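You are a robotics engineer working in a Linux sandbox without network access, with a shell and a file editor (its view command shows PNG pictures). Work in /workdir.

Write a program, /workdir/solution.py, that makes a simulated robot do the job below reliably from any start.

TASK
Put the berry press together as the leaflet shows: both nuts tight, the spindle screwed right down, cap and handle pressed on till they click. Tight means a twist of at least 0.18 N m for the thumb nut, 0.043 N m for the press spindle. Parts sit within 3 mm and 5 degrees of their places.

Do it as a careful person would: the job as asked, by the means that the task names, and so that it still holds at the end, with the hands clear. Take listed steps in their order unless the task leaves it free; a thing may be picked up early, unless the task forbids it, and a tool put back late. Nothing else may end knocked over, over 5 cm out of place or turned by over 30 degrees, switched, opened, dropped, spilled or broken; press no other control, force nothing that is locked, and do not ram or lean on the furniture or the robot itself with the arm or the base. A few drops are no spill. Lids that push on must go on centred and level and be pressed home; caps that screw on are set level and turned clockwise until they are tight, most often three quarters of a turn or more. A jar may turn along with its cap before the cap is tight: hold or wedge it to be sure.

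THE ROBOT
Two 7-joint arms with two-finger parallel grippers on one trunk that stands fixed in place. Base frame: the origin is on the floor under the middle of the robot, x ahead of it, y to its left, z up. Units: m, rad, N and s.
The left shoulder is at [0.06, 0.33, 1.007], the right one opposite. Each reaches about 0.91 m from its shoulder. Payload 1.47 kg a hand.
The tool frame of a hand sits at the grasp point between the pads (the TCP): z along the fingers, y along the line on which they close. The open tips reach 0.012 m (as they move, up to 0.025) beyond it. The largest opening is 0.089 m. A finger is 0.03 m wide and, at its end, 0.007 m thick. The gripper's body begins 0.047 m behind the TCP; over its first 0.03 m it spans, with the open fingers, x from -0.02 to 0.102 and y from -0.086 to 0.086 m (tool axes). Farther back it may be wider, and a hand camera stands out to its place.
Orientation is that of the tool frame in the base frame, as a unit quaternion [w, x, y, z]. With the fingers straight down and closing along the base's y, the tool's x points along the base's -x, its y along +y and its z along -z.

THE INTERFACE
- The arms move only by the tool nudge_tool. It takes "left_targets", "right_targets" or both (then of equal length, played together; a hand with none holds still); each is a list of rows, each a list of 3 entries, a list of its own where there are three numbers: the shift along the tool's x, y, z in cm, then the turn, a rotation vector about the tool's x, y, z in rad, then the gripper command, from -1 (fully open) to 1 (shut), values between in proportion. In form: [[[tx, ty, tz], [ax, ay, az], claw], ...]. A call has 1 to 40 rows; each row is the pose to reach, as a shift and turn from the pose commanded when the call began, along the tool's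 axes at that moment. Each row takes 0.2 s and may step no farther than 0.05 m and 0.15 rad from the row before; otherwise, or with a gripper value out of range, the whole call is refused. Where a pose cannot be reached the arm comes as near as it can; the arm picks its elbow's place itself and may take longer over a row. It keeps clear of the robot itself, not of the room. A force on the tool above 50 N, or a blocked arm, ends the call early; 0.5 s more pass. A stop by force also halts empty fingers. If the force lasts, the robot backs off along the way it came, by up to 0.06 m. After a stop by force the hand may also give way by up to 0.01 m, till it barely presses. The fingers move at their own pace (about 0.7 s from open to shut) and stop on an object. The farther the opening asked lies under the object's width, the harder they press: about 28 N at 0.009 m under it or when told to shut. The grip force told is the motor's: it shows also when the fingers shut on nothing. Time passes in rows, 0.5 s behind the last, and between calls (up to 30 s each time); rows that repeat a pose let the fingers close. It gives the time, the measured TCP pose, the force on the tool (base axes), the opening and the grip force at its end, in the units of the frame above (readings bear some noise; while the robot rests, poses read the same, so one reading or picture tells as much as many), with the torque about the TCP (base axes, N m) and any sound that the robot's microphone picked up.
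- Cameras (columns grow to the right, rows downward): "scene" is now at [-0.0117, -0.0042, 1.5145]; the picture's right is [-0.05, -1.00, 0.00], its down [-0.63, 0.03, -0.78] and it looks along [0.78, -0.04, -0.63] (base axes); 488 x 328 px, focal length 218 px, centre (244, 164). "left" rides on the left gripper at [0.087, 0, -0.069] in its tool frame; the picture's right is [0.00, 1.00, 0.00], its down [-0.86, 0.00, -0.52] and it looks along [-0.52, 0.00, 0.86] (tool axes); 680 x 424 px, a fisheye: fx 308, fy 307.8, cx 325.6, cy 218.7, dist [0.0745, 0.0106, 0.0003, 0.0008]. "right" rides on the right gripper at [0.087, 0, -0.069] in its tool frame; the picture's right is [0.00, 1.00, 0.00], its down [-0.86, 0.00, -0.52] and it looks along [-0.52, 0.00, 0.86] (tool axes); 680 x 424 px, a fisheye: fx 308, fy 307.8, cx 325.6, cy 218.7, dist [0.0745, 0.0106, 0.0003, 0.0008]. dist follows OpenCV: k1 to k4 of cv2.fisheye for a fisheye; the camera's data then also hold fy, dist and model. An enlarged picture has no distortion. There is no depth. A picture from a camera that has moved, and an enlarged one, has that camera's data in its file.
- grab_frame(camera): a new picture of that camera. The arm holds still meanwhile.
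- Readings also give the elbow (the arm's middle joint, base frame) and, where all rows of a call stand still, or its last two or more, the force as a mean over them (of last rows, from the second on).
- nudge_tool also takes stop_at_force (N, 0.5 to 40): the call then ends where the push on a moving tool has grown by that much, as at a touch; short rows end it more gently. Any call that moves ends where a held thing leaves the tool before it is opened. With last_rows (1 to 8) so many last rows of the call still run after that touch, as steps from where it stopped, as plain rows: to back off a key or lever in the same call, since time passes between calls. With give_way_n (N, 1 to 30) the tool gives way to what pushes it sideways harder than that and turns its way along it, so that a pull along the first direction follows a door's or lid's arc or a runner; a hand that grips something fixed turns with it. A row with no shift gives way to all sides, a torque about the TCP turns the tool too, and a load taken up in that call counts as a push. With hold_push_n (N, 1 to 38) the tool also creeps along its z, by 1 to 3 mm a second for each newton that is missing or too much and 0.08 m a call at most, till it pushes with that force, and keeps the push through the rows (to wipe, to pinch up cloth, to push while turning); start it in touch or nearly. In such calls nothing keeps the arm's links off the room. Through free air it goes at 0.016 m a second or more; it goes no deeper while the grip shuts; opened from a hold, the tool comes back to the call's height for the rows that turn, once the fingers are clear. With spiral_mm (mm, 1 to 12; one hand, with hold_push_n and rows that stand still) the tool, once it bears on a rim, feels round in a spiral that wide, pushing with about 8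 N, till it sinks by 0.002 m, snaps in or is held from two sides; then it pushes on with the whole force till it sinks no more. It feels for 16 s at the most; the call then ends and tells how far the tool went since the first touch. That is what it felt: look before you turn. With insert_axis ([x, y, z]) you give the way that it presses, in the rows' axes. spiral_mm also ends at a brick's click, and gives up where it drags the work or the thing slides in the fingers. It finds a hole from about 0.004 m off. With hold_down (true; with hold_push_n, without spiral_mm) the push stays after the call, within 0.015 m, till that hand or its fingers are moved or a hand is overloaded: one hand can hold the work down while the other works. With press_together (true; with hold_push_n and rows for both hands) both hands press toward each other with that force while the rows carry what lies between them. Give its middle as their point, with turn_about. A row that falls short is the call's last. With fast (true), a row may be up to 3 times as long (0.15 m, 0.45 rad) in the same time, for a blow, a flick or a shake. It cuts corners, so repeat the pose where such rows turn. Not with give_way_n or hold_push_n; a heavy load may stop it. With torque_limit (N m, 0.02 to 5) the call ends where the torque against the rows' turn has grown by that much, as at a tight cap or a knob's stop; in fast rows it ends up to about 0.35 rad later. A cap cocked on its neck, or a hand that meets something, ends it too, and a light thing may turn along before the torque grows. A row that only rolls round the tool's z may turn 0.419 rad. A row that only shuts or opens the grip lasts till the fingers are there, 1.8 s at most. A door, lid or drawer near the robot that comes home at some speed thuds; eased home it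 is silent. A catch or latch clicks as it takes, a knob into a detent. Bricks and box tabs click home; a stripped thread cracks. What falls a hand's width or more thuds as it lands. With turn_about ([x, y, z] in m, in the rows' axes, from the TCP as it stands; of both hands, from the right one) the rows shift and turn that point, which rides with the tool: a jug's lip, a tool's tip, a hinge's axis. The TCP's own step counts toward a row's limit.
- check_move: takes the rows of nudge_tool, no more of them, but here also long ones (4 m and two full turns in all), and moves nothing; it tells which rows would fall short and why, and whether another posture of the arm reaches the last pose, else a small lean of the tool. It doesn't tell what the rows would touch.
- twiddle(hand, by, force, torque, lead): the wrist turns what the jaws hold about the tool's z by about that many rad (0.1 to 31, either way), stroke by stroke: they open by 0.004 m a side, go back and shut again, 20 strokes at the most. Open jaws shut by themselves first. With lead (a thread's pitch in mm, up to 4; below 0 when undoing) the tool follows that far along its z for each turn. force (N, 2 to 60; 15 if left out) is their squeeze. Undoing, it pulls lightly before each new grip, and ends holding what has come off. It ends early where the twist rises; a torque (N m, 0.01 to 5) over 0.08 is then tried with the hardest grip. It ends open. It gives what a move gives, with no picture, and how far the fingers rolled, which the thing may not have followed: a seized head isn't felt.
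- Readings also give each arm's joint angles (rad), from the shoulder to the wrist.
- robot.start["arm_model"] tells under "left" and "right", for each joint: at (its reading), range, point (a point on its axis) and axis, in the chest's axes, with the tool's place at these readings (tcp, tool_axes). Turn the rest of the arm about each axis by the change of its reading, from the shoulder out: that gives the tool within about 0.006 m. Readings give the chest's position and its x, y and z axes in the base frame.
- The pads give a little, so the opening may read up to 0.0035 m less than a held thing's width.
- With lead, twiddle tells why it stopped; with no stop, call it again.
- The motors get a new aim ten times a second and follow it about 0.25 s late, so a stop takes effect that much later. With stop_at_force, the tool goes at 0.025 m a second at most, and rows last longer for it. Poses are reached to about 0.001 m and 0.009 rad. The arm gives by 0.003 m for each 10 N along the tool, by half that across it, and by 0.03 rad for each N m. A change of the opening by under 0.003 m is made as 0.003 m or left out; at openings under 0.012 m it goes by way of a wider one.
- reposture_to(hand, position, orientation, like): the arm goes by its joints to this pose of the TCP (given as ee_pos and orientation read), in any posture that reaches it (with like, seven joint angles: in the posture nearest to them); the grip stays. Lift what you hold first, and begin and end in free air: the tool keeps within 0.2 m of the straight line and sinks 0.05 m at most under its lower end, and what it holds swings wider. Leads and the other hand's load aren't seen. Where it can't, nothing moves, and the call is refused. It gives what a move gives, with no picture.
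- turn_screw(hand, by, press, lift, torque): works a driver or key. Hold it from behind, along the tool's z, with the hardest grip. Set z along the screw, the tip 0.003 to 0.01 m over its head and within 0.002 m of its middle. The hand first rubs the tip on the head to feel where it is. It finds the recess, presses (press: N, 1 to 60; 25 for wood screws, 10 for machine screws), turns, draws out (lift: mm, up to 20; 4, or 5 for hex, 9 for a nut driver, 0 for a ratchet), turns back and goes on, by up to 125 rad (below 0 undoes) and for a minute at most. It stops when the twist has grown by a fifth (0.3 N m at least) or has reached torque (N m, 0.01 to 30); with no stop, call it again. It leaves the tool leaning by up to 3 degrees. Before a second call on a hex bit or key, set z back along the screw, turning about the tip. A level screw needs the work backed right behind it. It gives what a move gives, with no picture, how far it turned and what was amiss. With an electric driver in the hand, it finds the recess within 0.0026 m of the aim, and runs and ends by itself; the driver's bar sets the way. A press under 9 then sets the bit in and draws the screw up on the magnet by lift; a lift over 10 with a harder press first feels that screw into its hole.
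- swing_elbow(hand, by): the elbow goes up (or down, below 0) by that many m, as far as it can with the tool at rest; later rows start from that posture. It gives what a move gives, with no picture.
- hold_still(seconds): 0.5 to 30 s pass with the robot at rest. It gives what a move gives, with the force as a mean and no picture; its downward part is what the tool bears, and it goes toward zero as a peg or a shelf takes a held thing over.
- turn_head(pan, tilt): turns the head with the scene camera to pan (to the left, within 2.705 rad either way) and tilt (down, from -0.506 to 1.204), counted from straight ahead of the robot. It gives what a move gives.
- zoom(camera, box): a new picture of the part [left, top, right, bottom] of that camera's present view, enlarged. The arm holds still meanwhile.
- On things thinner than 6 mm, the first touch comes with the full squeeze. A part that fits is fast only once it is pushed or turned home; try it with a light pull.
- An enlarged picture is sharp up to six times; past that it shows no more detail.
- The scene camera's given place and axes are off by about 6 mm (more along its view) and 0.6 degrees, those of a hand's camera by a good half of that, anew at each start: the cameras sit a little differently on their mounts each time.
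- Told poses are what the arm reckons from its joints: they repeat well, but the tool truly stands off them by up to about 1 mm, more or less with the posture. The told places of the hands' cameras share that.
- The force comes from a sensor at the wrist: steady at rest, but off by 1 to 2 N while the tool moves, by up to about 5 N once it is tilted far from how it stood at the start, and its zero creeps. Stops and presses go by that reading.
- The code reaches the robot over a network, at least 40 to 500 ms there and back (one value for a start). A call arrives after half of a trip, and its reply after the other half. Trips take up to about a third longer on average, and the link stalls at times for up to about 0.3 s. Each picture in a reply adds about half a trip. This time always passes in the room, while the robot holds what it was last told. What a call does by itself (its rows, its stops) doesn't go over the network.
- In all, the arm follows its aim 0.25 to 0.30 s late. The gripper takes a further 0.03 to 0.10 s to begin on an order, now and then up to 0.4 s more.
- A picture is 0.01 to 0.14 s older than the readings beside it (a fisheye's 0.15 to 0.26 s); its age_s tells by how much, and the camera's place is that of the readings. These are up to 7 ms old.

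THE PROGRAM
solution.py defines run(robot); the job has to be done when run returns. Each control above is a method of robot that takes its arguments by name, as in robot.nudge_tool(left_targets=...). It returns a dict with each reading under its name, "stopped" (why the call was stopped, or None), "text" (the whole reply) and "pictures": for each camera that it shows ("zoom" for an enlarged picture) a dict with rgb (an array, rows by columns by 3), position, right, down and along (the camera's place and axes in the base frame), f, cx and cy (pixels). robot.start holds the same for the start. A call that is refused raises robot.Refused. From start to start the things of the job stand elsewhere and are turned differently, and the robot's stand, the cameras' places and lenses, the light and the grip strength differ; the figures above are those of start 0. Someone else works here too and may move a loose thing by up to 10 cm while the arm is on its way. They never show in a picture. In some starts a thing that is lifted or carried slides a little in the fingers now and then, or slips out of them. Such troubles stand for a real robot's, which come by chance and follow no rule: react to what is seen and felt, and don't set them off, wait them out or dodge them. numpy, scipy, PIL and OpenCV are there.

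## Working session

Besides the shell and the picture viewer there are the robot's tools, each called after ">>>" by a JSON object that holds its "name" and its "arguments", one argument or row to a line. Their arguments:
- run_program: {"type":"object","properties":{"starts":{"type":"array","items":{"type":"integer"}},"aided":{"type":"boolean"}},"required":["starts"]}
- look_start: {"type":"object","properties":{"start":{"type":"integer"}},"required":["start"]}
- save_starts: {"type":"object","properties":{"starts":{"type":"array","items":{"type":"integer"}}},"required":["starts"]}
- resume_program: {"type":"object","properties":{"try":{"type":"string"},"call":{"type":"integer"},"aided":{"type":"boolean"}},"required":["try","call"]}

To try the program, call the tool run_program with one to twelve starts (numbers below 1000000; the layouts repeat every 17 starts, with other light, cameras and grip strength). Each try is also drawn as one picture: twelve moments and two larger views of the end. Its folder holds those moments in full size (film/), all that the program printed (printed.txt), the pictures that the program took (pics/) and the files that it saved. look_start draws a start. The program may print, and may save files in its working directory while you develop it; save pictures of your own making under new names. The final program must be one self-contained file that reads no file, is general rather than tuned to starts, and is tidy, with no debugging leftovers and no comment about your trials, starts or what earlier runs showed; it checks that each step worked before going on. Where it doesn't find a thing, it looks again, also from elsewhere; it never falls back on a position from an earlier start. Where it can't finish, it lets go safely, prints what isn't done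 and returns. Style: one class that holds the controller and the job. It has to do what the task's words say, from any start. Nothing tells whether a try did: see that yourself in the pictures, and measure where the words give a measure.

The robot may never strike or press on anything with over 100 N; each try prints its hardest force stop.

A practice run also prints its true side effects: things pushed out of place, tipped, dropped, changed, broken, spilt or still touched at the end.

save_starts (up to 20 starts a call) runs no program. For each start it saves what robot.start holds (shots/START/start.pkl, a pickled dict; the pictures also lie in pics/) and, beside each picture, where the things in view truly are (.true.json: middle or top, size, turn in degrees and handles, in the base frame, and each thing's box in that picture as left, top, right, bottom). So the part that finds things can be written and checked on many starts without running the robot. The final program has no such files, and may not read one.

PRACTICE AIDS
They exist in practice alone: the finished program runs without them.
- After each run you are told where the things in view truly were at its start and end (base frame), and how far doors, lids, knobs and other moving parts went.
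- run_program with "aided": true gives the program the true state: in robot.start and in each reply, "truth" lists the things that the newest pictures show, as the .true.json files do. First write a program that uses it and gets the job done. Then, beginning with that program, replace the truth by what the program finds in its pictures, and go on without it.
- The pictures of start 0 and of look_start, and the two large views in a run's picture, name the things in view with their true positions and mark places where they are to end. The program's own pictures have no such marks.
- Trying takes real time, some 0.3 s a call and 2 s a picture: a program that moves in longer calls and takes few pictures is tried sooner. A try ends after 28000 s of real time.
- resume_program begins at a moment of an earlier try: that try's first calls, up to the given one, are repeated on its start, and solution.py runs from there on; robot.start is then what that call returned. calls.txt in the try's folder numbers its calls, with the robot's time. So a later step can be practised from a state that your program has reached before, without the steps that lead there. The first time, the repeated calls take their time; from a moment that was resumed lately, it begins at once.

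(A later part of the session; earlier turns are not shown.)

```bash
cd /workdir; cat dev/p3_find.py
```

```text
# ---------------------------------------------------------------- finding things by their colours

def skin(solids, spacing):
    """Points on the outer faces of solids: position, normal and the number of the solid."""
    def steps(half):
        return np.linspace(-half, half, int(np.ceil(2 * half / spacing)) + 1)

    def circle(radius, z, outward, upward):
        out = np.array([heading(a) for a in np.linspace(0, 2 * np.pi, int(6.3 * radius / spacing) + 4, endpoint=False)])
        return np.hstack([out * radius + UP * z, out * outward + UP * upward])

    found = []
    for number, solid in enumerate(solids):
        half, faces = solid["half"], []
        if "radius" in solid:
            outer, inner = solid["radius"], solid["bore"]
            faces += [circle(outer, z, 1, 0) for z in steps(half[2])]
            faces += [circle((outer + inner) / 2 + r, side * half[2], 0, side)
                      for r in steps((outer - inner) / 2) for side in (1, -1)]
        else:
            for axis, side in itertools.product(range(3), (1, -1)):
                grid = np.array(list(itertools.product(*[[side * half[k]] if k == axis else steps(half[k]) for k in range(3)])))
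                faces.append(np.hstack([grid, np.tile(side * EYE[axis, :3], (len(grid), 1))]))
        faces = np.vstack(faces)
        found.append(np.c_[apply(solid["T"], faces[:, :3]), faces[:, 3:] @ solid["T"][:3, :3].T, np.full(len(faces), number)])
    found = np.vstack(found)
    return found[distance(found[:, :3] + 0.5 * MM * found[:, 3:6], solids) > 0.2 * MM]


def lowest(solid):
    down, half = np.abs(solid["T"][2, :3]), solid["half"]
    return solid["T"][2, 3] - (np.hypot(*down[:2]) * half[0] + down[2] * half[2] if "radius" in solid else down @ half)


def resting(kind, T, height):
    """T raised or lowered until the thing touches a level top at that height."""
    return moved(T, UP * (height - min(lowest(solid) for solid in placed(MODELS[kind]["solids"], T))))


@functools.cache
def surface(kind):
    solids = MODELS[kind]["solids"]
    size = max(norm(solid["T"][:3, 3]) + norm(solid["half"]) for solid in solids)
    points = skin(solids, float(np.clip(size / 25, 2.5 * MM, 10 * MM)))
    return points[np.random.default_rng(0).permutation(len(points))]


# Ranges of log(red / green), log(blue / green) and log(green), each counted from the table's.
PAINTS = dict(table=((-0.08, 0.11), (-0.09, 0.12), (-1.5, 9)), red=((0.68, 9), (-0.25, 0.5), (-9, 9)),
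              walnut=((0.26, 0.85), (-0.16, 0.22), (-3, -0.2)), oak=((0.19, 0.8), (-0.6, 0.03), (-1.8, 9)),
              brass=((0.12, 0.65), (-9, -0.28), (-1.5, 9)), steel=((0.03, 0.27), (0.1, 0.42), (-0.9, 9)),
              black=((-0.08, 0.33), (0.0, 0.5), (-9, -0.5)), paper=((0.11, 0.36), (0.02, 0.35), (-0.4, 9)))


def tones(view):
    logs = np.log(view["soft"] + 8)
    return np.stack([logs[..., 0] - logs[..., 1], logs[..., 2] - logs[..., 1], logs[..., 1]], -1)


def table_tone(views):
    """The commonest greenish tone of these pictures."""
    every = np.vstack([tones(view)[::4, ::4].reshape(-1, 3) for view in views])
    every = every[every[:, 0] + every[:, 1] < -0.25]
    counts, reds, blues = np.histogram2d(every[:, 0], every[:, 1], 60, [(-0.45, 0.02), (-0.7, -0.1)])
    red, blue = np.unravel_index(ndimage.gaussian_filter(counts, 2).argmax(), counts.shape)
    return np.median(every[(np.abs(every[:, :2] - [reds[red], blues[blue]]) < 0.05).all(1)], axis=0)


def paint_maps(view, table):
    """How well each pixel fits each paint, from 0 to 1."""
    tone = tones(view) - table
    bare = (np.abs(tone[..., :2]) < 0.05).all(-1)
    if bare.mean() > 0.1:
        tone[..., 2] -= np.median(tone[bare, 2])
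    maps = {}
    for paint, ranges in PAINTS.items():
        low, high = np.array(ranges, np.float32).T
        maps[paint] = np.clip(0.5 + np.minimum(tone - low, high - tone) / [0.06, 0.06, 0.3], 0, 1).min(-1).astype(np.float32)
    return maps


def in_sight(view, solid):
    centre, size = solid["T"][:3, 3], norm(solid["half"])
    if centre[2] < size + 0.01:
        return centre[2] > -size and norm(centre) < 3 * size + 0.05
    half = np.array(view["rgb"].shape[1::-1]) / 2
    return (np.abs(project(view, centre) - half) < half + 2 * size * view["f"] / (centre[2] - size)).all()


def blank(view, solids):
    """Marks the pixels that solids (in the camera's frame) explain."""
    for solid in solids:
        if "radius" in solid:
            corners = [heading(a) * solid["radius"] + UP * z * solid["half"][2] for a in np.arange(16) * np.pi / 8 for z in (1, -1)]
        else:
            corners = np.array(list(itertools.product((1, -1), repeat=3))) * solid["half"]
        corners = apply(solid["T"], corners)
        if corners[:, 2].max() > 0.03:
            hull = cv2.convexHull(np.clip(project(view, corners), -2e4, 2e4).astype(np.int32))
            cv2.fillConvexPoly(view["free"], hull, 0)
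            cv2.polylines(view["free"], [hull], True, 0, 4)


@functools.cache
def template(kind, eye):
    """What the eye (in the thing's frame) sees: points on the thing, their paints, and points just beside it."""
    solids, points, eye = MODELS[kind]["solids"], surface(kind)[:1200], np.array(eye)
    paints = np.array([solid["paint"] or "" for solid in solids])[points[:, 6].astype(int)]
    facing = (points[:, 3:6] * unit(eye - points[:, :3])).sum(1)
    front = np.flatnonzero((facing > 0.4) & (paints != ""))[:150]
    front = front[~hidden(points[front, :3], eye, solids)]
    beside = points[:, :3] + 5 * MM * unit(points[:, 3:6] - 0.9 * facing[:, None] * unit(eye - points[:, :3]))
    beside = beside[~hidden(2 * beside - eye, eye, solids, -2.5 * MM)][:70]
    return points[front, :3] - 0.7 * MM * points[front, 3:6], paints[front], beside


def likeness(kind, view, T, shifts=np.zeros((1, 3))):
    """How well the colours fit the thing at T plus each shift, from 0 to 1."""
    seen_as = inv(view["T"]) @ T
    inside, paints, beside = template(kind, tuple(np.round(inv(seen_as)[:3, 3] / 0.06) * 0.06))
    if not len(inside) or not len(beside):
        return np.zeros(len(shifts))

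    def read(points, image):
        where = project(view, apply(seen_as, points)[None] + (shifts @ view["T"][:3, :3])[:, None]).astype(np.float32)
        free = cv2.remap(view["free"], where, None, cv2.INTER_NEAREST)
        return (cv2.remap(image, where, None, cv2.INTER_LINEAR) * free + 0.4 * (1 - free)).mean(1)

    names, counts = np.unique(paints, return_counts=True)
    weights = np.sqrt(counts) / np.sqrt(counts).sum()
    body = sum(weight * read(inside[paints == name], view["maps"][name]) for name, weight in zip(names, weights))
    other = sum(weight * read(beside, view["maps"][name]) for name, weight in zip(names, weights))
    return body * (0.7 * (1 - other) + 0.3 * read(beside, view["maps"]["table"]))


def guesses(kind, rest, period, view, table, within=None):
    """Likely poses of a thing that lies on the table that way, the best first; within is a point and a radius."""
    rest = resting(kind, rest, table)
    points = apply(rest, surface(kind)[:, :3])
    middle = (points.max(0) + points.min(0)) / 2
    rest, size = moved(rest, -middle * [1, 1, 0]), np.linalg.norm((points - middle)[:, :2], axis=1).max()
    step = max(2.5 * MM, size / 12)
    centre, radius = within or ((0.6, 0.0), 0.8)
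    spots = np.mgrid[-radius:radius:step, -radius:radius:step].reshape(2, -1).T
    spots = spots[np.linalg.norm(spots, axis=1) < radius] + centre[:2]
    seen = apply(inv(view["T"]), np.c_[spots, np.full(len(spots), middle[2])])
    pixels = project(view, seen).astype(int)
    keep = (pixels >= 0).all(1) & (pixels < view["free"].shape[::-1]).all(1)
    if not keep.any():
        return []
    spots, pixels, window = spots[keep], pixels[keep], int(2 * size * view["f"] / np.median(seen[keep, 2])) + 1

    def share(image, width):
        return cv2.blur(image, (width, width))[pixels[:, 1], pixels[:, 0]]

    keep = share(np.maximum(view["maps"]["table"], 1 - view["free"]), 2 * window) > 0.25
    painted = [(view["maps"][paint] > 0.7) * view["free"] for paint in {s["paint"] for s in MODELS[kind]["solids"]} - {None}]
    for image in painted:
        keep &= share(image, window) > 0.004
    spots = spots[keep & (share(np.max(painted, axis=0), window // 3 + 1 if kind != "hoop" else window) > 0.08)]
    tile = max(2 * size, 0.08)
    cells, found = np.round(spots / tile) * tile, []
    for cell in np.unique(cells, axis=0):
        shifts = np.pad(spots[(cells == cell).all(1)] - cell, ((0, 0), (0, 1)))
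        for yaw in np.radians(np.linspace(0, period, int(np.radians(period) * size / (2 * step)) + 1, endpoint=False)):
            T = flat(*cell, 0, yaw) @ rest
            scores = likeness(kind, view, T, shifts)
            found.append((scores.max(), moved(T, shifts[scores.argmax()])))
    return sorted(found, key=lambda guess: -guess[0])
```

```bash
cd /workdir; cat dev/p4_hand.py dev/p5_robot.py
```

```text
# ---------------------------------------------------------------- the hand and the arm

SHOULDERS = dict(left=np.array([0.06, 0.33, 1.007]), right=np.array([0.06, -0.33, 1.007]))
UPPER_ARM, FOREARM, WRIST_BACK, WRIST_ASIDE = 0.2977, 0.3512, 0.2467, 0.076
WIDEST, ROOM = 0.0888, 0.009
DOWN = pose(turn=(np.pi, 0, 0))
MOUNT = pose((0.0866, 0, -0.0692), (0, -0.5436, 0)) @ flat(yaw=np.pi / 2)


def upright(position, yaw, lean=(0, 0)):
    """A tool pose with the fingers down; they lean toward the level vector lean, by its length."""
    return moved(flat(*position, yaw) @ DOWN, turn=(lean[1], -lean[0], 0))


def bearing(hand, point):
    return np.arctan2(point[1] - SHOULDERS[hand][1], point[0] - SHOULDERS[hand][0])


def coordinates(hand, T, roll=0.0):
    """Position, yaw and lean of a tool pose; the yaw is counted as the wrist would get there."""
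    turn = swing(-UP, T[:3, 2])
    yaw = yaw_of(pose(turn=-turn) @ T @ DOWN)
    middle = bearing(hand, T[:3, 3]) + roll
    return np.array([*T[:3, 3], middle + wrap(yaw - middle), -turn[1], turn[0]])


def fingertip(opening):
    """How far the fingers reach beyond the TCP."""
    return np.interp(opening, [0, 0.022, 0.045, 0.067, 0.089], [0.0245, 0.025, 0.0237, 0.0196, 0.0122])


def finger_solids(opening):
    gap, tip = opening / 2 / MM, fingertip(opening) / MM
    sections = [(gap, gap + 7.2, tip - 18, tip), (gap, gap + 12, tip - 40, tip - 18),
                (gap + 2, gap + 18, tip - 52, tip - 36), (gap + 8, gap + 32, -52, tip - 50), (0, gap + 43, -80, -47)]
    return [slab(15, (outer - inner) / 2, z0, z1, at(0, side * (inner + outer) / 2))
            for inner, outer, z0, z1 in sections for side in (1, -1)] + [slab(21, 52, -77, -47)]


HAND_BODY = [slab(36, 54, -150, -72), slab(12, 17, -125, -75, at(-42)), slab(25, 25, -105, -50, at(87)),
             slab(25, 15, -135, -90, at(55)), tube(56, -300, -150)]


def wrist_point(hand, T):
    flange = T[:3, 3] - WRIST_BACK * T[:3, 2]
    inward = SHOULDERS[hand] - flange
    return flange + WRIST_ASIDE * unit(inward - T[:3, 2] * (inward @ T[:3, 2]))


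def stretch(hand, T):
    """The distance from shoulder to wrist as a share of the arm's length."""
    return norm(wrist_point(hand, T) - SHOULDERS[hand]) / (UPPER_ARM + FOREARM)


def forearm_solid(hand, T):
    """The forearm in the base frame, for an elbow that is about halfway up."""
    wrist = wrist_point(hand, T)
    length = min(norm(wrist - SHOULDERS[hand]), UPPER_ARM + FOREARM)
    way = unit(SHOULDERS[hand] - wrist)
    bend = np.arccos(np.clip((length ** 2 + FOREARM ** 2 - UPPER_ARM ** 2) / (2 * length * FOREARM), -1, 1))
    return tube(55, -60, FOREARM / MM, 0, pose(wrist, swing(UP, unit(way + 0.5 * np.tan(bend) * unit(UP - way * way[2])))))


def backed(T, length):
    """The tool drawn back along its fingers."""
    return moved(T, -length * T[:3, 2])


def drawn_in(hand, T, most=0.975):
    """The pose moved toward the shoulder, on the level, until the arm reaches it."""
    for _ in range(60):
        if stretch(hand, T) <= most:
            break
        T = moved(T, -0.005 * heading(bearing(hand, T[:3, 3])))
    return T


def strain(hand, poses, opening, table):
    """How awkward each of a stack of tool poses is for the arm; infinite where it won't do."""
    place, across, along = poses[:, :3, 3], poses[:, :3, 0], poses[:, :3, 2]
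    lean = np.arccos(np.clip(-along[:, 2], -1, 1))
    inward = SHOULDERS[hand] - place + WRIST_BACK * along
    outward = -unit(inward - along * (inward * along).sum(1, keepdims=True))
    level = unit((place - SHOULDERS[hand]) * [1, 1, 0])
    ahead = level + (along - UP) * (level * along).sum(1, keepdims=True) / np.minimum(along[:, 2:] - 1, -0.1)
    roll = np.arccos(np.clip((across * ahead).sum(1), -1, 1))
    reach = np.max([np.linalg.norm(inward + WRIST_ASIDE * outward - UP * rise, axis=1) for rise in (0, 0.04)], axis=0)
    reach /= UPPER_ARM + FOREARM
    camera = place[:, 2] + 0.112 * across[:, 2] - 0.05 * along[:, 2]
    tips = place[:, 2] + fingertip(opening) * along[:, 2] - np.abs(poses[:, 2, :2]) @ [0.015, opening / 2 + 0.007]
    able = (lean < 1.1) & (roll < 2.8) & (reach < 0.988) & (camera > table + 0.012) & (tips > table + 0.7 * MM)
    return np.where(able, lean + 0.08 * roll ** 2 + 8 * np.maximum(reach - 0.93, 0), np.inf)


@functools.cache
def grips(kind, final):
    """Grips on a part: the tool's pose in the part's frame, the width held, and a cost."""
    found = []
    for number, (spot, width, depth, fits) in enumerate(HOLDS[kind]):
        if final:
            found += [(turn @ DOWN @ at(z=-depth), width * MM, 0.0) for turn in (spot, spot @ at(degrees=180)) if fits]
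            continue
        for degrees, side in itertools.product(range(-180, 180, 10), (0, 180)):
            for aside, deep in (0, depth), (0, 19), (6, 16), (-6, 16), (10, 18.5), (-10, 18.5):
                found.append((spot @ tipped(degrees, side) @ DOWN @ at(-aside, 0, -deep), width * MM,
                              0.5 * number + 0.02 * abs(aside) + 0.02 * (deep - depth)))
    return [(grip, width, cost) for grip, width, cost in found
            if distance(apply(inv(grip), surface(kind)[:, :3]), finger_solids(width + ROOM) + HAND_BODY).min() > 0.5 * MM]


class BerryPress:
    """Drives both arms and puts the berry press together.

    A step that goes wrong raises RuntimeError; the part is then looked for and the step is tried again."""

    def __init__(self, robot):
        self.robot = robot
        self.reading = dict(robot.start)
        self.lens = {hand: {key: robot.start["pictures"][hand][key] for key in ("f", "cx", "cy", "dist")} for hand in SHOULDERS}
        self.gap = {hand: WIDEST for hand in SHOULDERS}
        self.mount = {hand: MOUNT for hand in SHOULDERS}
        self.hand = None        # the hand at work; the other one is parked
        self.load = None        # the part in that hand, and its pose in the tool's frame
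        self.tone = {}          # the table's colour in each camera
        self.table = None       # the height of the table's top
        self.top = None         # its outline
        self.things = {}        # the poses of all that stands on it
        self.fitted = {}        # the parts that sit in the press, with their poses in the pan's frame

    # ------------------------------------------------------------ moving

    def call(self, control, **arguments):
        reply = getattr(self.robot, control)(**arguments)
        self.reading.update(reply)
        return reply

    def tool(self):
        w, x, y, z = self.reading[self.hand + "_orientation"]
        return pose(self.reading[self.hand + "_ee_pos"], Rotation.from_quat([x, y, z, w]).as_rotvec())

    def opening(self):
        return self.reading[self.hand + "_opening"]

    def route(self, ways, step, turn_step=0.14, dwell=1):
        """The tool's poses on straight lines from where it is through the given poses."""
        roll = self.reading[self.hand + "_joint angles"][6] * (1 if self.hand == "left" else -1)
        here, poses = coordinates(self.hand, self.tool(), roll), []
        for way in ways:
            there = coordinates(self.hand, way)
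            change = there - here
            count = int(max(norm(change[:3]) / step, np.hypot(change[3], norm(change[4:])) / turn_step)) + 1
            poses += [upright(c[:3], c[3], c[4:]) for c in np.linspace(here, there, count + 1)[1:]] + [way] * dwell
            here = there
        return poses

    def rows(self, poses):
        claw = float(np.clip(1 - 2 * self.gap[self.hand] / WIDEST, -1, 1))
        rows, turn = [], np.zeros(3)
        for step in inv(self.tool()) @ np.array(poses):
            short = turn_of(step)
            turn = min(short, short - 2 * np.pi * unit(short), key=lambda option: norm(option - turn))
            rows.append([(step[:3, 3] * 100).tolist(), turn.tolist(), claw])
        return {self.hand + "_targets": rows}

    def play(self, poses, **options):
        """Runs the poses as rows; gives the reason for a stop, or None."""
        for first in range(0, len(poses), 40):
            stopped = self.call("nudge_tool", **self.rows(poses[first:first + 40]), **options)["stopped"]
            if stopped:
                return stopped
        return None

    def move(self, *ways, step=0.045):
        stopped = self.play(self.route(ways, step))
        if stopped:
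            raise RuntimeError(stopped)

    def feel(self, goal, force, step=0.004):
        """Moves toward the goal until something is touched; gives whether it was."""
        stopped = self.play(self.route([goal], step, dwell=0), stop_at_force=force)
        if stopped and "as was asked" not in stopped:
            raise RuntimeError(stopped)
        return bool(stopped)

    def set_fingers(self, gap):
        self.gap[self.hand] = min(gap, WIDEST)
        self.play([self.tool()] * 2)

    def use(self, hand):
        """Parks the hand at work, if it is another one, and goes on with this one."""
        if self.hand not in (None, hand):
            self.park()
        self.hand = hand

    def park(self):
        self.travel(upright(SHOULDERS[self.hand] * [1, 1.4, 1] + [0.36, 0, 0.09], 0.0))

    # ------------------------------------------------------------ keeping clear

    def cloud(self, *without):
        """Points on all the things that stand about, but for those named."""
        return np.vstack([np.zeros((0, 3))] + [apply(T, surface(kind_of(name))[:, :3])
                                               for name, T in self.things.items() if name not in without])

    def carried(self):
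        """The solids of the part in the hand, in the tool's frame."""
        return placed(MODELS[kind_of(self.load[0])]["solids"], self.load[1]) if self.load else []

    def clearance(self, hand, T, opening, cloud, carried=()):
        """The least room between the hand at T (with the solids that it carries) and the cloud or the table."""
        fingers = finger_solids(opening)
        solids = placed([*fingers, *HAND_BODY, *carried], T) + [forearm_solid(hand, T)]
        room = min(map(lowest, solids)) - self.table + 2 * MM if self.table else np.inf
        for solid in solids:
            near = cloud[np.abs(cloud - solid["T"][:3, 3]).max(1) < norm(solid["half"]) + 0.03]
            if len(near):
                room = min(room, distance(near, [solid]).min())
        return room

    def travel(self, goal):
        """Goes to the goal by the lowest way that is clear."""
        hand, start, cloud = self.hand, self.tool(), self.cloud()
        carried, opening = self.carried(), self.opening() if self.load else max(self.opening(), self.gap[hand])
        ends = [self.clearance(hand, T, opening, cloud, carried) for T in (start, goal)]
        best = None
        for height in np.arange(min(start[2, 3], goal[2, 3]), max(1.17, start[2, 3] + 0.01), 0.035):
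            ways = [drawn_in(hand, moved(T, UP * (height - T[2, 3]))) for T in (start, goal) if height > T[2, 3] + MM]
            ways.append(goal)
            spare = np.inf
            for T in self.route(ways, 0.02, 0.2, dwell=0):
                need = min([0.025] + [max(room, 0) + 0.25 * norm(T[:2, 3] - end[:2, 3]) + 0.03 * norm(turn_of(inv(end) @ T))
                                      - 1.5 * MM for room, end in zip(ends, (start, goal))])
                spare = min(spare, self.clearance(hand, T, opening, cloud, carried) - need)
                if best and spare <= best[0]:
                    break
            else:
                best = spare, ways
            if best[0] >= 0:
                break
        self.move(*best[1])

    # ------------------------------------------------------------ looking

    def picture(self, box):
        """An enlarged picture from the working hand's camera."""
        hand = self.hand
        shot = self.call("zoom", camera=hand, box=[int(round(edge)) for edge in box])["pictures"]["zoom"]
        axes = Rotation.from_matrix(np.array([shot["right"], shot["down"], shot["along"]]).T)
        tool, rgb = pose(self.tool()[:3, 3], axes.as_rotvec()) @ inv(pose(turn=turn_of(MOUNT))), np.asarray(shot["rgb"])
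        return dict(camera=hand, rgb=rgb, soft=cv2.GaussianBlur(rgb.astype(np.float32), (0, 0), 0.8), f=shot["f"],
                    centre=np.array([shot["cx"], shot["cy"]]) - 0.5, tool=tool, T=tool @ self.mount[hand],
                    fingers=placed(finger_solids(self.opening()), inv(self.mount[hand])),
                    load=placed(self.carried(), inv(self.mount[hand])))

    def look_at(self, points, margin=0.01):
        """An enlarged picture from the working hand that takes in the points."""
        seen, lens = apply(inv(self.tool() @ self.mount[self.hand]), points), self.lens[self.hand]
        angle = np.arctan2(np.hypot(seen[:, 0], seen[:, 1]), seen[:, 2])[:, None]
        bent = angle * (1 + sum(k * angle ** (2 * n + 2) for n, k in enumerate(lens["dist"])))
        pixels = np.clip(unit(seen[:, :2]) * bent * lens["f"] + [lens["cx"], lens["cy"]], (70, 0), (590, 424))
        middle, size = (pixels.max(0) + pixels.min(0)) / 2, np.ptp(pixels, axis=0).max() / 2
        size = max(size + margin * lens["f"] / np.linalg.norm(seen, axis=1).mean(), 60)
        half = np.minimum(size, np.minimum(middle, (680, 424) - middle).clip(20))
        return self.picture(np.clip([*(middle - half), *(middle + half)], 0, [680, 424, 680, 424]))

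    def points_of(self, name):
        return apply(self.things[name], surface(kind_of(name))[:200, :3])

    def covers(self, view, *without):
        """The solids that may hide something in a view, in its camera's frame."""
        solids = view["fingers"] + view["load"]
        for name, T in self.things.items():
            seen_as = inv(view["T"]) @ T
            if name not in without:
                solids += [solid for solid in placed(MODELS[kind_of(name)]["solids"], seen_as) if in_sight(view, solid)]
        return solids

    def prepare(self, view, *without):
        """Sorts the pixels by paint, and marks those that the known things explain."""
        if "maps" not in view:
            view["maps"] = paint_maps(view, self.tone[view["camera"]])
        view["free"] = np.ones(view["rgb"].shape[:2], np.float32)
        blank(view, self.covers(view, *without))

    def fit(self, name, T, views, reach, lift=1.5 * MM, tilt=0.004, spin=0.1, without=()):
        """The pose near T at which the thing's edges fit the views, and how much of its outline was found."""
        covers = {id(view): self.covers(view, name, *without) for view in views}
        x, support = align(MODELS[kind_of(name)], views, lambda x, view: inv(view["T"]) @ moved(T, x[:3], x[3:]),
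                           [reach, reach, lift, tilt, tilt, spin], reach, lambda view: covers[id(view)])
        return moved(T, x[:3], x[3:]), support

    def search(self, name, views, rests, within=None, table=None):
        """The best place for the thing on the table that one of the views shows: its merit, its pose and that view."""
        kind, found = kind_of(name), []
        for view in views:
            self.prepare(view, name)
            for rest, period in rests:
                found += [(score, T, view) for score, T in guesses(kind, rest, period, view, table or self.table, within)[:3]]
        best = 0.0, None, None
        reach = max(4 * MM, 0.09 * np.abs(surface(kind)[:, :2]).max())
        for _, T, view in sorted(found, key=lambda guess: -guess[0])[:8]:
            T, support = self.fit(name, T, [view], reach, lift=3 * MM if table is None else 0.015)
            best = max(best, (support * likeness(kind, view, T)[0], T, view), key=lambda guess: guess[0])
        return best

    # ------------------------------------------------------------ getting to know the table

    def sweep(self, hand, x=0.56):
        """Pictures from high over this hand's half of the table."""
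        self.use(hand)
        self.gap[hand], views = WIDEST, []
        for y in 0.42, 0.12:
            self.travel(upright((x, np.sign(SHOULDERS[hand][1]) * y, 1.09), 0.0, (0.45, 0)))
            views.append(self.picture((121, 0, 531, 290)))
        self.tone.setdefault(hand, table_tone(views))
        return views

    def find_pan(self, views):
        """The bowl gives the pan's middle; the posts give its turn, and the spout which way round it is."""
        self.things.pop("pan", None)
        for height in [self.table] if self.table else [0.74, 0.71, 0.77, 0.68, 0.80]:
            merit, bowl, view = self.search("bowl", views, [(EYE, 0)], table=height)
            if merit > 0.15:
                fits = [self.fit("pan", bowl @ at(degrees=degrees), [view], 6 * MM, 0.01) for degrees in range(0, 180, 5)]
                T, support = max(fits, key=lambda fit: fit[1])
                if support > 0.6:
                    spout = [sum(likeness("spout", view, turn)[0] for view in views) for turn in turned(T, 180)]
                    self.things["pan"], self.table = turned(T, 180)[np.argmax(spout)], self.table or T[2, 3]
                    return
        raise RuntimeError("the pan was not found")

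    def find_leaflet(self, views):
        """The leaflet stands in the way of the arms and shows pictures of the parts, so it has to be known."""
        for view in views:
            self.prepare(view, "leaflet")
        shifts, found = np.mgrid[-0.3:0.3:0.012, -0.4:0.4:0.012, 0:1].reshape(3, -1).T, []
        for yaw in np.arange(-0.7, 0.7, 0.05):
            T = flat(0.85, 0, self.table, yaw)
            scores = sum(likeness("leaflet", view, T, shifts) for view in views)
            found.append((scores.max(), moved(T, shifts[scores.argmax()])))
        fits = [self.fit("leaflet", T, views, 0.025) for _, T in sorted(found, key=lambda guess: -guess[0])[:4]]
        T, support = max(fits, key=lambda fit: fit[1])
        self.things["leaflet"] = self.fit("leaflet", T, views, 0.008)[0]

    def find_top(self, views):
        spots = np.mgrid[0.2:1.1:0.01, -0.9:0.9:0.01, 0:1].T[0] + UP * self.table
        bare = np.zeros(spots.shape[:2], bool)
        for view in views:
            where = project(view, apply(inv(view["T"]), spots)).astype(np.float32)
            bare |= cv2.remap(cv2.blur(view["maps"]["table"], (9, 9)), where, None, cv2.INTER_NEAREST) > 0.9
        pieces, _ = ndimage.label(bare)
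        self.top = spatial.ConvexHull(spots[pieces == np.bincount(pieces[bare]).argmax(), :2]).equations

    def inside_top(self, points):
        """How far inside the table's edge each point lies."""
        return -(np.asarray(points)[..., :2] @ self.top[:, :2].T + self.top[:, 2]).max(-1)

    def find_things(self, views):
        for name in "full rack", "block", "yoke", "hoop", "ram", "cap", "handle", "nut 1", "nut 2", "sieve", "spindle":
            if name in self.things or name == "full rack" and "rack" in self.things:
                continue
            merit, T, _ = self.search(name, views, RESTS[kind_of(name)][:1])
            if merit > 0.3 and name == "full rack":
                self.things["rack"] = T
                self.things.update({f"stave {number + 1}": T @ slot for number, slot in enumerate(RACK_SLOTS)})
            elif merit > 0.3:
                self.things[name] = T

    def survey(self):
        self.hand = "right"
        self.park()
        views = self.sweep("left") + self.sweep("right")
        self.find_pan(views)
        self.find_top(views)
        self.find_leaflet(views[1::2])
        self.find_things(views)
        return views
```

```bash
cd /workdir; cat dev/p6_job.py
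```

```text
    def free_spots(self, room, *without):
        """Spots on the table with that much room around them, and the room of each."""
        spots = np.mgrid[0.3:0.8:0.02, -0.6:0.6:0.02, 0:1].reshape(3, -1).T + UP * self.table
        rooms = np.minimum(spatial.cKDTree(self.cloud(*without)[:, :2]).query(spots[:, :2])[0], self.inside_top(spots))
        return spots[rooms > room], rooms[rooms > room]

    def touch_table(self):
        """Feels the table's height with the fingertips, at a free spot near the pan."""
        hand, cloud = self.hand, self.cloud()
        spots, _ = self.free_spots(0.045)
        poses = np.array([upright(spot + UP * (fingertip(0) + 0.018), bearing(hand, spot)) for spot in spots])
        costs = strain(hand, poses, 0, self.table) + np.linalg.norm(spots - self.things["pan"][:3, 3], axis=1)
        for T in poses[np.argsort(costs)[:np.isfinite(costs).sum()]]:
            if self.clearance(hand, T, 0, cloud) > 0.019:
                self.gap[hand] = 0
                self.travel(T)
                if self.feel(moved(T, -UP * 0.035), 2.5, step=0.002):
                    self.table = self.tool()[2, 3] - fingertip(0)
                    self.move(moved(T, UP * 0.02))
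                    return
        raise RuntimeError("the table was not felt")

    def calibrate(self, hand):
        """Finds how the camera sits on the hand, from pictures of the pan with the wrist rolled four ways."""
        self.use(hand)
        self.touch_table()
        self.gap[hand], views, pan = WIDEST, [], self.things["pan"]
        above = drawn_in(hand, upright(pan[:3, 3] + UP * 0.28, 0), 0.95)[:3, 3]
        for roll in -2.2, -0.75, 0.75, 2.2:
            self.travel(upright(above, bearing(hand, above) + roll))
            views.append(self.look_at(apply(pan, ring(115, FLOOR)[:, :3]), 0.02))
        pan, mount = flat(*pan[:2, 3], self.table, yaw_of(pan)), self.mount[hand]
        for reach in 9 * MM, 4 * MM, 2 * MM, 1.5 * MM:
            def poses(x):
                return moved(mount, x[:3], x[3:6]), moved(pan, (*x[6:8], 0), x[8:])

            def seen_as(x, view):
                camera, thing = poses(x)
                return inv(view["tool"] @ camera) @ thing

            x, support = align(MODELS["pan"], views, seen_as, [0.004] * 3 + [0.007] * 3 + [0.01, 0.01, 0.003, 0.003, 0.03],
                               reach, lambda view: view["fingers"])
            mount, pan = poses(x)
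        if support < 0.6:
            raise RuntimeError(f"the {hand} camera could not be calibrated")
        self.mount[hand], self.things["pan"] = mount, flat(*pan[:2, 3], self.table, yaw_of(pan))

    def refine(self, views):
        """Fits all things anew to older views, now that the cameras' places are known."""
        for view in views:
            view["T"] = view["tool"] @ self.mount[view["camera"]]
        rack = self.things.get("rack")
        for name in [name for name in self.things if name != "pan" and kind_of(name) not in ("stave", "rack")]:
            T = resting(kind_of(name), self.things[name], self.table)
            for reach in 9 * MM, 3 * MM:
                T, _ = self.fit(name, T, views, reach, lift=0.5 * MM)
            self.things[name] = T
        if rack is not None:
            staves = [name for name in self.things if kind_of(name) == "stave"]
            rack = resting("rack", rack, self.table)
            for reach in 7 * MM, 3 * MM:
                rack, _ = self.fit("full rack", rack, views, reach, lift=0.5 * MM, without=("rack", *staves))
            self.things.update(rack=rack, **{name: rack @ slot for name, slot in zip(staves, RACK_SLOTS)})

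    def locate(self, name, reach=4 * MM):
        """Looks at a thing from where the hand is and brings its pose up to date."""
        view = self.look_at(self.points_of(name), reach + 0.005)
        T, lift = self.things[name], 1.5 * MM if name in ("pan", "yoke", "hoop") else 0.3 * MM
        for reach in reach, 1.5 * MM:
            T, support = self.fit(name, T, [view], reach, lift)
        if support < 0.4:
            raise RuntimeError(f"the {name} is not where it was")
        self.note(name, T)

    def note(self, name, T):
        """Takes a thing's new pose; what sits in the pan goes along with it."""
        self.things[name] = T
        if name in self.fitted:
            self.fitted[name] = inv(self.things["pan"]) @ T
        self.things.update({part: self.things["pan"] @ seat for part, seat in self.fitted.items() if part in self.things})

    def check_load(self):
        """Looks how the part sits between the fingers."""
        name, held = self.load
        view = self.look_at(apply(self.tool() @ held, surface(kind_of(name))[:200, :3]))
        for reach in 4 * MM, 1.5 * MM:
            x, support = align(MODELS[kind_of(name)], [view], lambda x, view: inv(self.mount[self.hand]) @ moved(held, x[:3], x[3:]),
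                               [0.002, 0.0005, 0.002, 0.005, 0.03, 0.005], reach, lambda view: view["fingers"])
            held = moved(held, x[:3], x[3:])
        log('    load', rel(inv(self.load[1]) @ held), '%.2f' % support)
        return support

    # ------------------------------------------------------------ taking and setting down

    def reaches(self, hand, ways):
        """Asks the robot whether the hand gets through these poses."""
        self.use(hand)
        try:
            reply = self.call("check_move", **self.rows(self.route(ways, 0.3, 0.7, dwell=0)[:40]))
        except self.robot.Refused:
            return False
        return "short" not in reply["text"]

    def plans(self, name, goals, final):
        """Ways to take a part to one of the goals in one grip, the easiest first."""
        kind, cloud = kind_of(name), self.cloud(name)
        starts, options, found = turned(self.things[name], SYMMETRY[kind]), [], []
        for hand, (grip, width, cost) in itertools.product(SHOULDERS, grips(kind, final)):
            taking = strain(hand, starts @ grip, width + ROOM, self.table)
            if taking.min() < np.inf:
                setting = strain(hand, goals @ grip, width + ROOM, self.table) + 0.002 * np.arange(len(goals))
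                cost += 0.1 * (hand != self.hand)
                options.append((cost + taking.min() + setting.min(), cost, hand, grip, width, taking, setting))

        def easiest(poses, costs):
            for index in np.argsort(costs)[:min(np.isfinite(costs).sum(), 14)]:
                T = poses[index] @ grip
                if all(self.clearance(hand, backed(T, back), width + ROOM, cloud) > 2.5 * MM for back in (0, 0.03, 0.06)):
                    return poses[index], costs[index]
            return None, np.inf

        for least, cost, hand, grip, width, taking, setting in sorted(options, key=lambda option: option[0])[:300]:
            found.sort(key=lambda plan: plan[0])
            while found and found[0][0] <= least:
                yield found.pop(0)[1:]
            if least < np.inf:
                start, taken = easiest(starts, taking)
                goal, set_down = easiest(goals, setting) if start is not None else (None, np.inf)
                if goal is not None:
                    found.append((cost + taken + set_down, hand, start, grip, width, goal))
        yield from (plan[1:] for plan in sorted(found, key=lambda plan: plan[0]))

    def plan(self, name, goals, final):
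        for hand, start, grip, width, goal in itertools.islice(self.plans(name, goals, final), 12):
            over = [drawn_in(hand, moved(T @ grip, UP * 0.1)) for T in (start, goal)]
            if self.reaches(hand, [over[0], start @ grip, over[0], over[1], goal @ grip]):
                return start, grip, width, goal
        return None

    def take(self, name, goals, final):
        """Picks a part up in a grip that suits one of the goals; gives that goal, or None if no grip does."""
        plan = self.plan(name, goals, final)
        if not plan:
            return None
        start, grip, width, goal = plan
        self.gap[self.hand], self.things[name] = width + ROOM, start
        self.travel(drawn_in(self.hand, backed(start @ grip, 0.06), 0.985))
        self.locate(name)
        part = self.things[name]
        T = moved(start, part[:3, 3] - start[:3, 3], (0, 0, yaw_of(part @ inv(start)))) @ grip
        self.move(backed(T, 0.03), step=0.02)
        if self.feel(T, 5, step=0.005) and norm(self.tool()[:3, 3] - T[:3, 3]) > 2 * MM:
            raise RuntimeError(f"the fingers met something on the way to the {name}")
        self.set_fingers(0)
        if not -4.5 * MM < self.opening() - width < 3 * MM:
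            raise RuntimeError(f"the fingers did not close on the {name}")
        self.load = name, moved(inv(grip), (inv(self.tool()) @ T)[:3, 3] * [1, 0, 1])
        del self.things[name]
        return goal

    def lift(self, height):
        self.move(drawn_in(self.hand, moved(self.tool(), UP * height), 0.995), step=0.015)

    def let_go(self, back=0.05):
        name, held = self.load
        self.things[name], self.load = self.tool() @ held, None
        self.set_fingers(self.opening() + ROOM + 2 * MM)
        self.move(drawn_in(self.hand, backed(self.tool(), back), 0.99), step=0.02)

    def lower_into(self, host, seat, depth):
        """Lowers the part in the hand to its seat, a pose in the host's frame; gives how far above it the part stopped."""
        def tool_for(rise):
            return moved(self.things[host] @ seat @ inv(self.load[1]), UP * rise)

        self.travel(drawn_in(self.hand, tool_for(depth + 0.012), 0.99))
        self.check_load()
        self.locate(host)
        self.move(tool_for(depth + 0.003), step=0.01)
        self.feel(tool_for(-0.012), 4, step=0.002)
        log('OFF', self.load[0], rel(inv(self.things[host] @ seat) @ self.tool() @ self.load[1]))
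        return (self.tool() - tool_for(0))[2, 3]

    def places_for(self, name, rest, period, avoid=()):
        """Poses in which the part can lie on the table that way with room around it, and that room."""
        kind = kind_of(name)
        rest = resting(kind, moved(rest, -rest[:3, 3]), self.table)
        taken = spatial.cKDTree(np.vstack([self.cloud(name), *avoid])[:, :2])
        found = []
        for yaw in np.radians(range(0, period or 1, 30)):
            points = apply(flat(yaw=yaw) @ rest, surface(kind)[:60, :3])
            for spot in np.mgrid[0.3:0.8:0.025, -0.55:0.55:0.025, 0:1].reshape(3, -1).T:
                room = min(taken.query((points + spot)[:, :2])[0].min(), self.inside_top(points + spot).min())
                if room > 0.02:
                    found.append((flat(*spot, yaw) @ rest, room))
        return found

    def set_down(self, name, places, host=None, depth=0.0):
        """Carries a part to one of the places, in whatever grip; gives whether there was one."""
        period = SYMMETRY[kind_of(name)] or 30
        goals = [goal for T in places for goal in (turned(T, period) if T[2, 2] > 0.99 else [T])]
        goal = self.take(name, np.array(goals), False) if goals else None
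        if goal is None:
            return False
        self.lift(0.03)
        if host:
            self.lower_into(host, inv(self.things[host]) @ goal, depth)
        else:
            self.travel(moved(goal @ inv(self.load[1]), UP * 0.012))
            self.feel(moved(goal @ inv(self.load[1]), -UP * 0.01), 3, step=0.002)
        self.let_go()
        return True

    def stage(self, name, goals):
        """Moves a part to where a hand can take it in a grip that suits the goals, or at least nearer to that."""
        kind = kind_of(name)
        finishers = [(hand, grip, width) for hand in SHOULDERS for grip, width, _ in grips(kind, True)
                     if strain(hand, goals @ grip, width + ROOM, self.table).min() < np.inf]

        def handy(T):
            return min([strain(hand, turned(T, SYMMETRY[kind]) @ grip, width + ROOM, self.table).min()
                        for hand, grip, width in finishers] + [np.inf])

        if kind == "spindle":
            done = self.set_down(name, [self.things["block"] @ at(z=4)], "block", 0.03)
        elif kind == "stave":
            slots = [self.things["rack"] @ slot for slot in RACK_SLOTS]
            slots = [T for T in slots if handy(T) < np.inf and all(norm((T - U)[:3, 3]) > 0.02 for U in self.things.values())]
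            done = self.set_down(name, sorted(slots, key=handy), "rack", 0.022)
        else:
            places = [(handy(T) - 10 * min(room, 0.06), T) for T, room in self.places_for(name, *RESTS[kind][0])]
            places = [T for cost, T in sorted(places, key=lambda place: place[0]) if cost < np.inf]
            done = self.set_down(name, places[:120])
        if not done:
            places = sorted(self.places_for(name, self.things[name], 360), key=lambda place: -place[1])
            if not self.set_down(name, [T for T, _ in places[:200]]):
                raise RuntimeError(f"no grip was found on the {name}")

    def fetch(self, name, host, seats):
        """Takes a part in a grip in which it can be fitted; gives the seat that suits that grip."""
        for _ in range(4):
            goals = np.vstack([turned(self.things[host] @ seat, SYMMETRY[kind_of(name)]) for seat in seats])
            goal = self.take(name, goals, True)
            if goal is not None:
                seat = inv(self.things[host]) @ goal
                self.lift(0.04)
                return seat
            self.stage(name, goals)
        raise RuntimeError(f"no grip on the {name} suits its place")

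    # ------------------------------------------------------------ bringing the pan within reach

    def shortfall(self, pan, hands=tuple(SHOULDERS)):
        """By how much the arms are too short for the work on a pan that stands there."""
        def lack(hand, place):
            return max(stretch(hand, upright((pan @ place)[:3, 3], 0)) - 0.965, 0) * (UPPER_ARM + FOREARM)

        staves = max(lack("left", at(degrees=45 * k) @ at(SLOT, 0, 215)) for k in range(8))
        nuts = sum(min(lack(hand, at(side * POST, 0, 260)) for hand in hands) for side in (1, -1))
        return staves + nuts + lack("right", at(z=305))

    def wall_grips(self):
        """For each way that the pan can be pulled, a hand and its pose with the fingers astride a slot's outer wall."""
        pan, cloud, found = self.things["pan"], self.cloud("pan"), []
        cloud = np.vstack([cloud, apply(pan, [point for point in surface("pan")[:, :3] if point[2] > 0.08])])
        for slot in SLOTS:
            poses = turned(pan @ slot @ at(7.4, 0, 3, 90), 180) @ DOWN @ at(z=-25)
            options = [(cost, hand, T) for hand in SHOULDERS for cost, T in zip(strain(hand, poses, ROOM, self.table), poses)]
            for cost, hand, T in sorted(options, key=lambda option: option[0]):
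                if cost < np.inf and self.clearance(hand, T, ROOM, cloud) > 3 * MM:
                    found.append((yaw_of(pan @ slot), cost, hand, T))
                    break
        return found

    def best_pull(self):
        """The straight pull that does most good: the hand, its grip, the shift, and the loose parts in the way."""
        pan, best = self.things["pan"], None
        trees = {name: spatial.cKDTree(apply(T, surface(kind_of(name))[:, :3])[:, :2]) for name, T in self.things.items()
                 if name != "pan" and kind_of(name) != "stave"}
        body, feet = self.points_of("pan")[:, :2], apply(pan, ring(110, 0, count=12)[:, :3])
        body = np.vstack([body, apply(pan, ring(116, 0, count=8, arc=(-22.5, 337.5))[:, :3])[:, :2]])
        rims, now = self.wall_grips(), {name: tree.query(body)[0].min() for name, tree in trees.items()}

        def worth(T):
            return 60 * self.shortfall(T) + 3 * min(self.shortfall(T, ["right"]), 0.05)

        for way in np.radians(range(0, 360, 6)):
            near = [(abs(wrap(way - rim[0])) * 2 + 0.3 * rim[1], *rim[2:]) for rim in rims if abs(wrap(way - rim[0])) < 0.4]
            blocking = set()
            for length in np.arange(0.01, 0.25, 0.01) if near else ():
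                effort, hand, grip = min(near, key=lambda rim: rim[0])
                shift = heading(way) * length
                ahead = np.vstack([body, apply(grip, [(x, y, 0) for x in (-0.015, 0.015) for y in (-0.014, 0.014)])[:, :2]])
                rooms = {name: tree.query(ahead + shift[:2])[0].min() for name, tree in trees.items()}
                blocking |= {name for name in rooms if rooms[name] < min(0.018, now[name] - MM)}
                if blocking & {"rack", "block", "leaflet"} or self.inside_top(feet + shift).min() < 0.02:
                    break
                crowding = sum(max(0.045 - rooms[name], 0) for name in rooms if name not in blocking)
                cost = worth(moved(pan, shift)) + 0.3 * effort + length + 0.4 * len(blocking) + 8 * crowding
                if cost < (best[0] if best else worth(pan)):
                    best = cost, hand, grip, shift, set(blocking)
        return best and best[1:]

    def pull_pan(self, hand, grip, shift):
        self.use(hand)
        self.gap[hand], grip = 0.008, inv(self.things["pan"]) @ grip
        self.travel(drawn_in(hand, backed(self.things["pan"] @ grip, 0.07)))
        self.locate("pan")
        T = self.things["pan"] @ grip
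        self.move(backed(T, 0.025), step=0.02)
        self.feel(T, 5)
        self.set_fingers(0)
        start = self.tool()
        self.move(moved(start, unit(shift) * 0.01), step=0.004)
        give = moved(start, unit(shift) * 0.01)[:3, 3] - self.tool()[:3, 3]
        try:
            self.move(moved(start, unit(shift) * 0.01), moved(start, shift), step=0.006)
        finally:
            self.move(moved(self.tool(), -give), step=0.004)
            self.things["pan"] = moved(self.things["pan"], (self.tool()[:3, 3] - start[:3, 3]) * [1, 1, 0])
            self.set_fingers(0.008)
            self.move(backed(self.tool(), 0.07), step=0.02)
        self.locate("pan", 8 * MM)

    def bring_pan_near(self):
        for _ in range(3):
            pull = self.best_pull()
            if not pull:
                return
            hand, grip, shift, blocking = pull
            way = [self.points_of("pan") + share * shift for share in (0.5, 1, 1.3)]
            for name in blocking:
                places = self.places_for(name, self.things[name], SYMMETRY[kind_of(name)], way)
                places.sort(key=lambda place: norm((place[0] - self.things[name])[:3, 3]) - 8 * min(place[1], 0.06))
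                if not self.set_down(name, [T for T, _ in places[:20]]):
                    raise RuntimeError(f"the {name} could not be moved out of the pan's way")
            self.pull_pan(hand, grip, shift)
```

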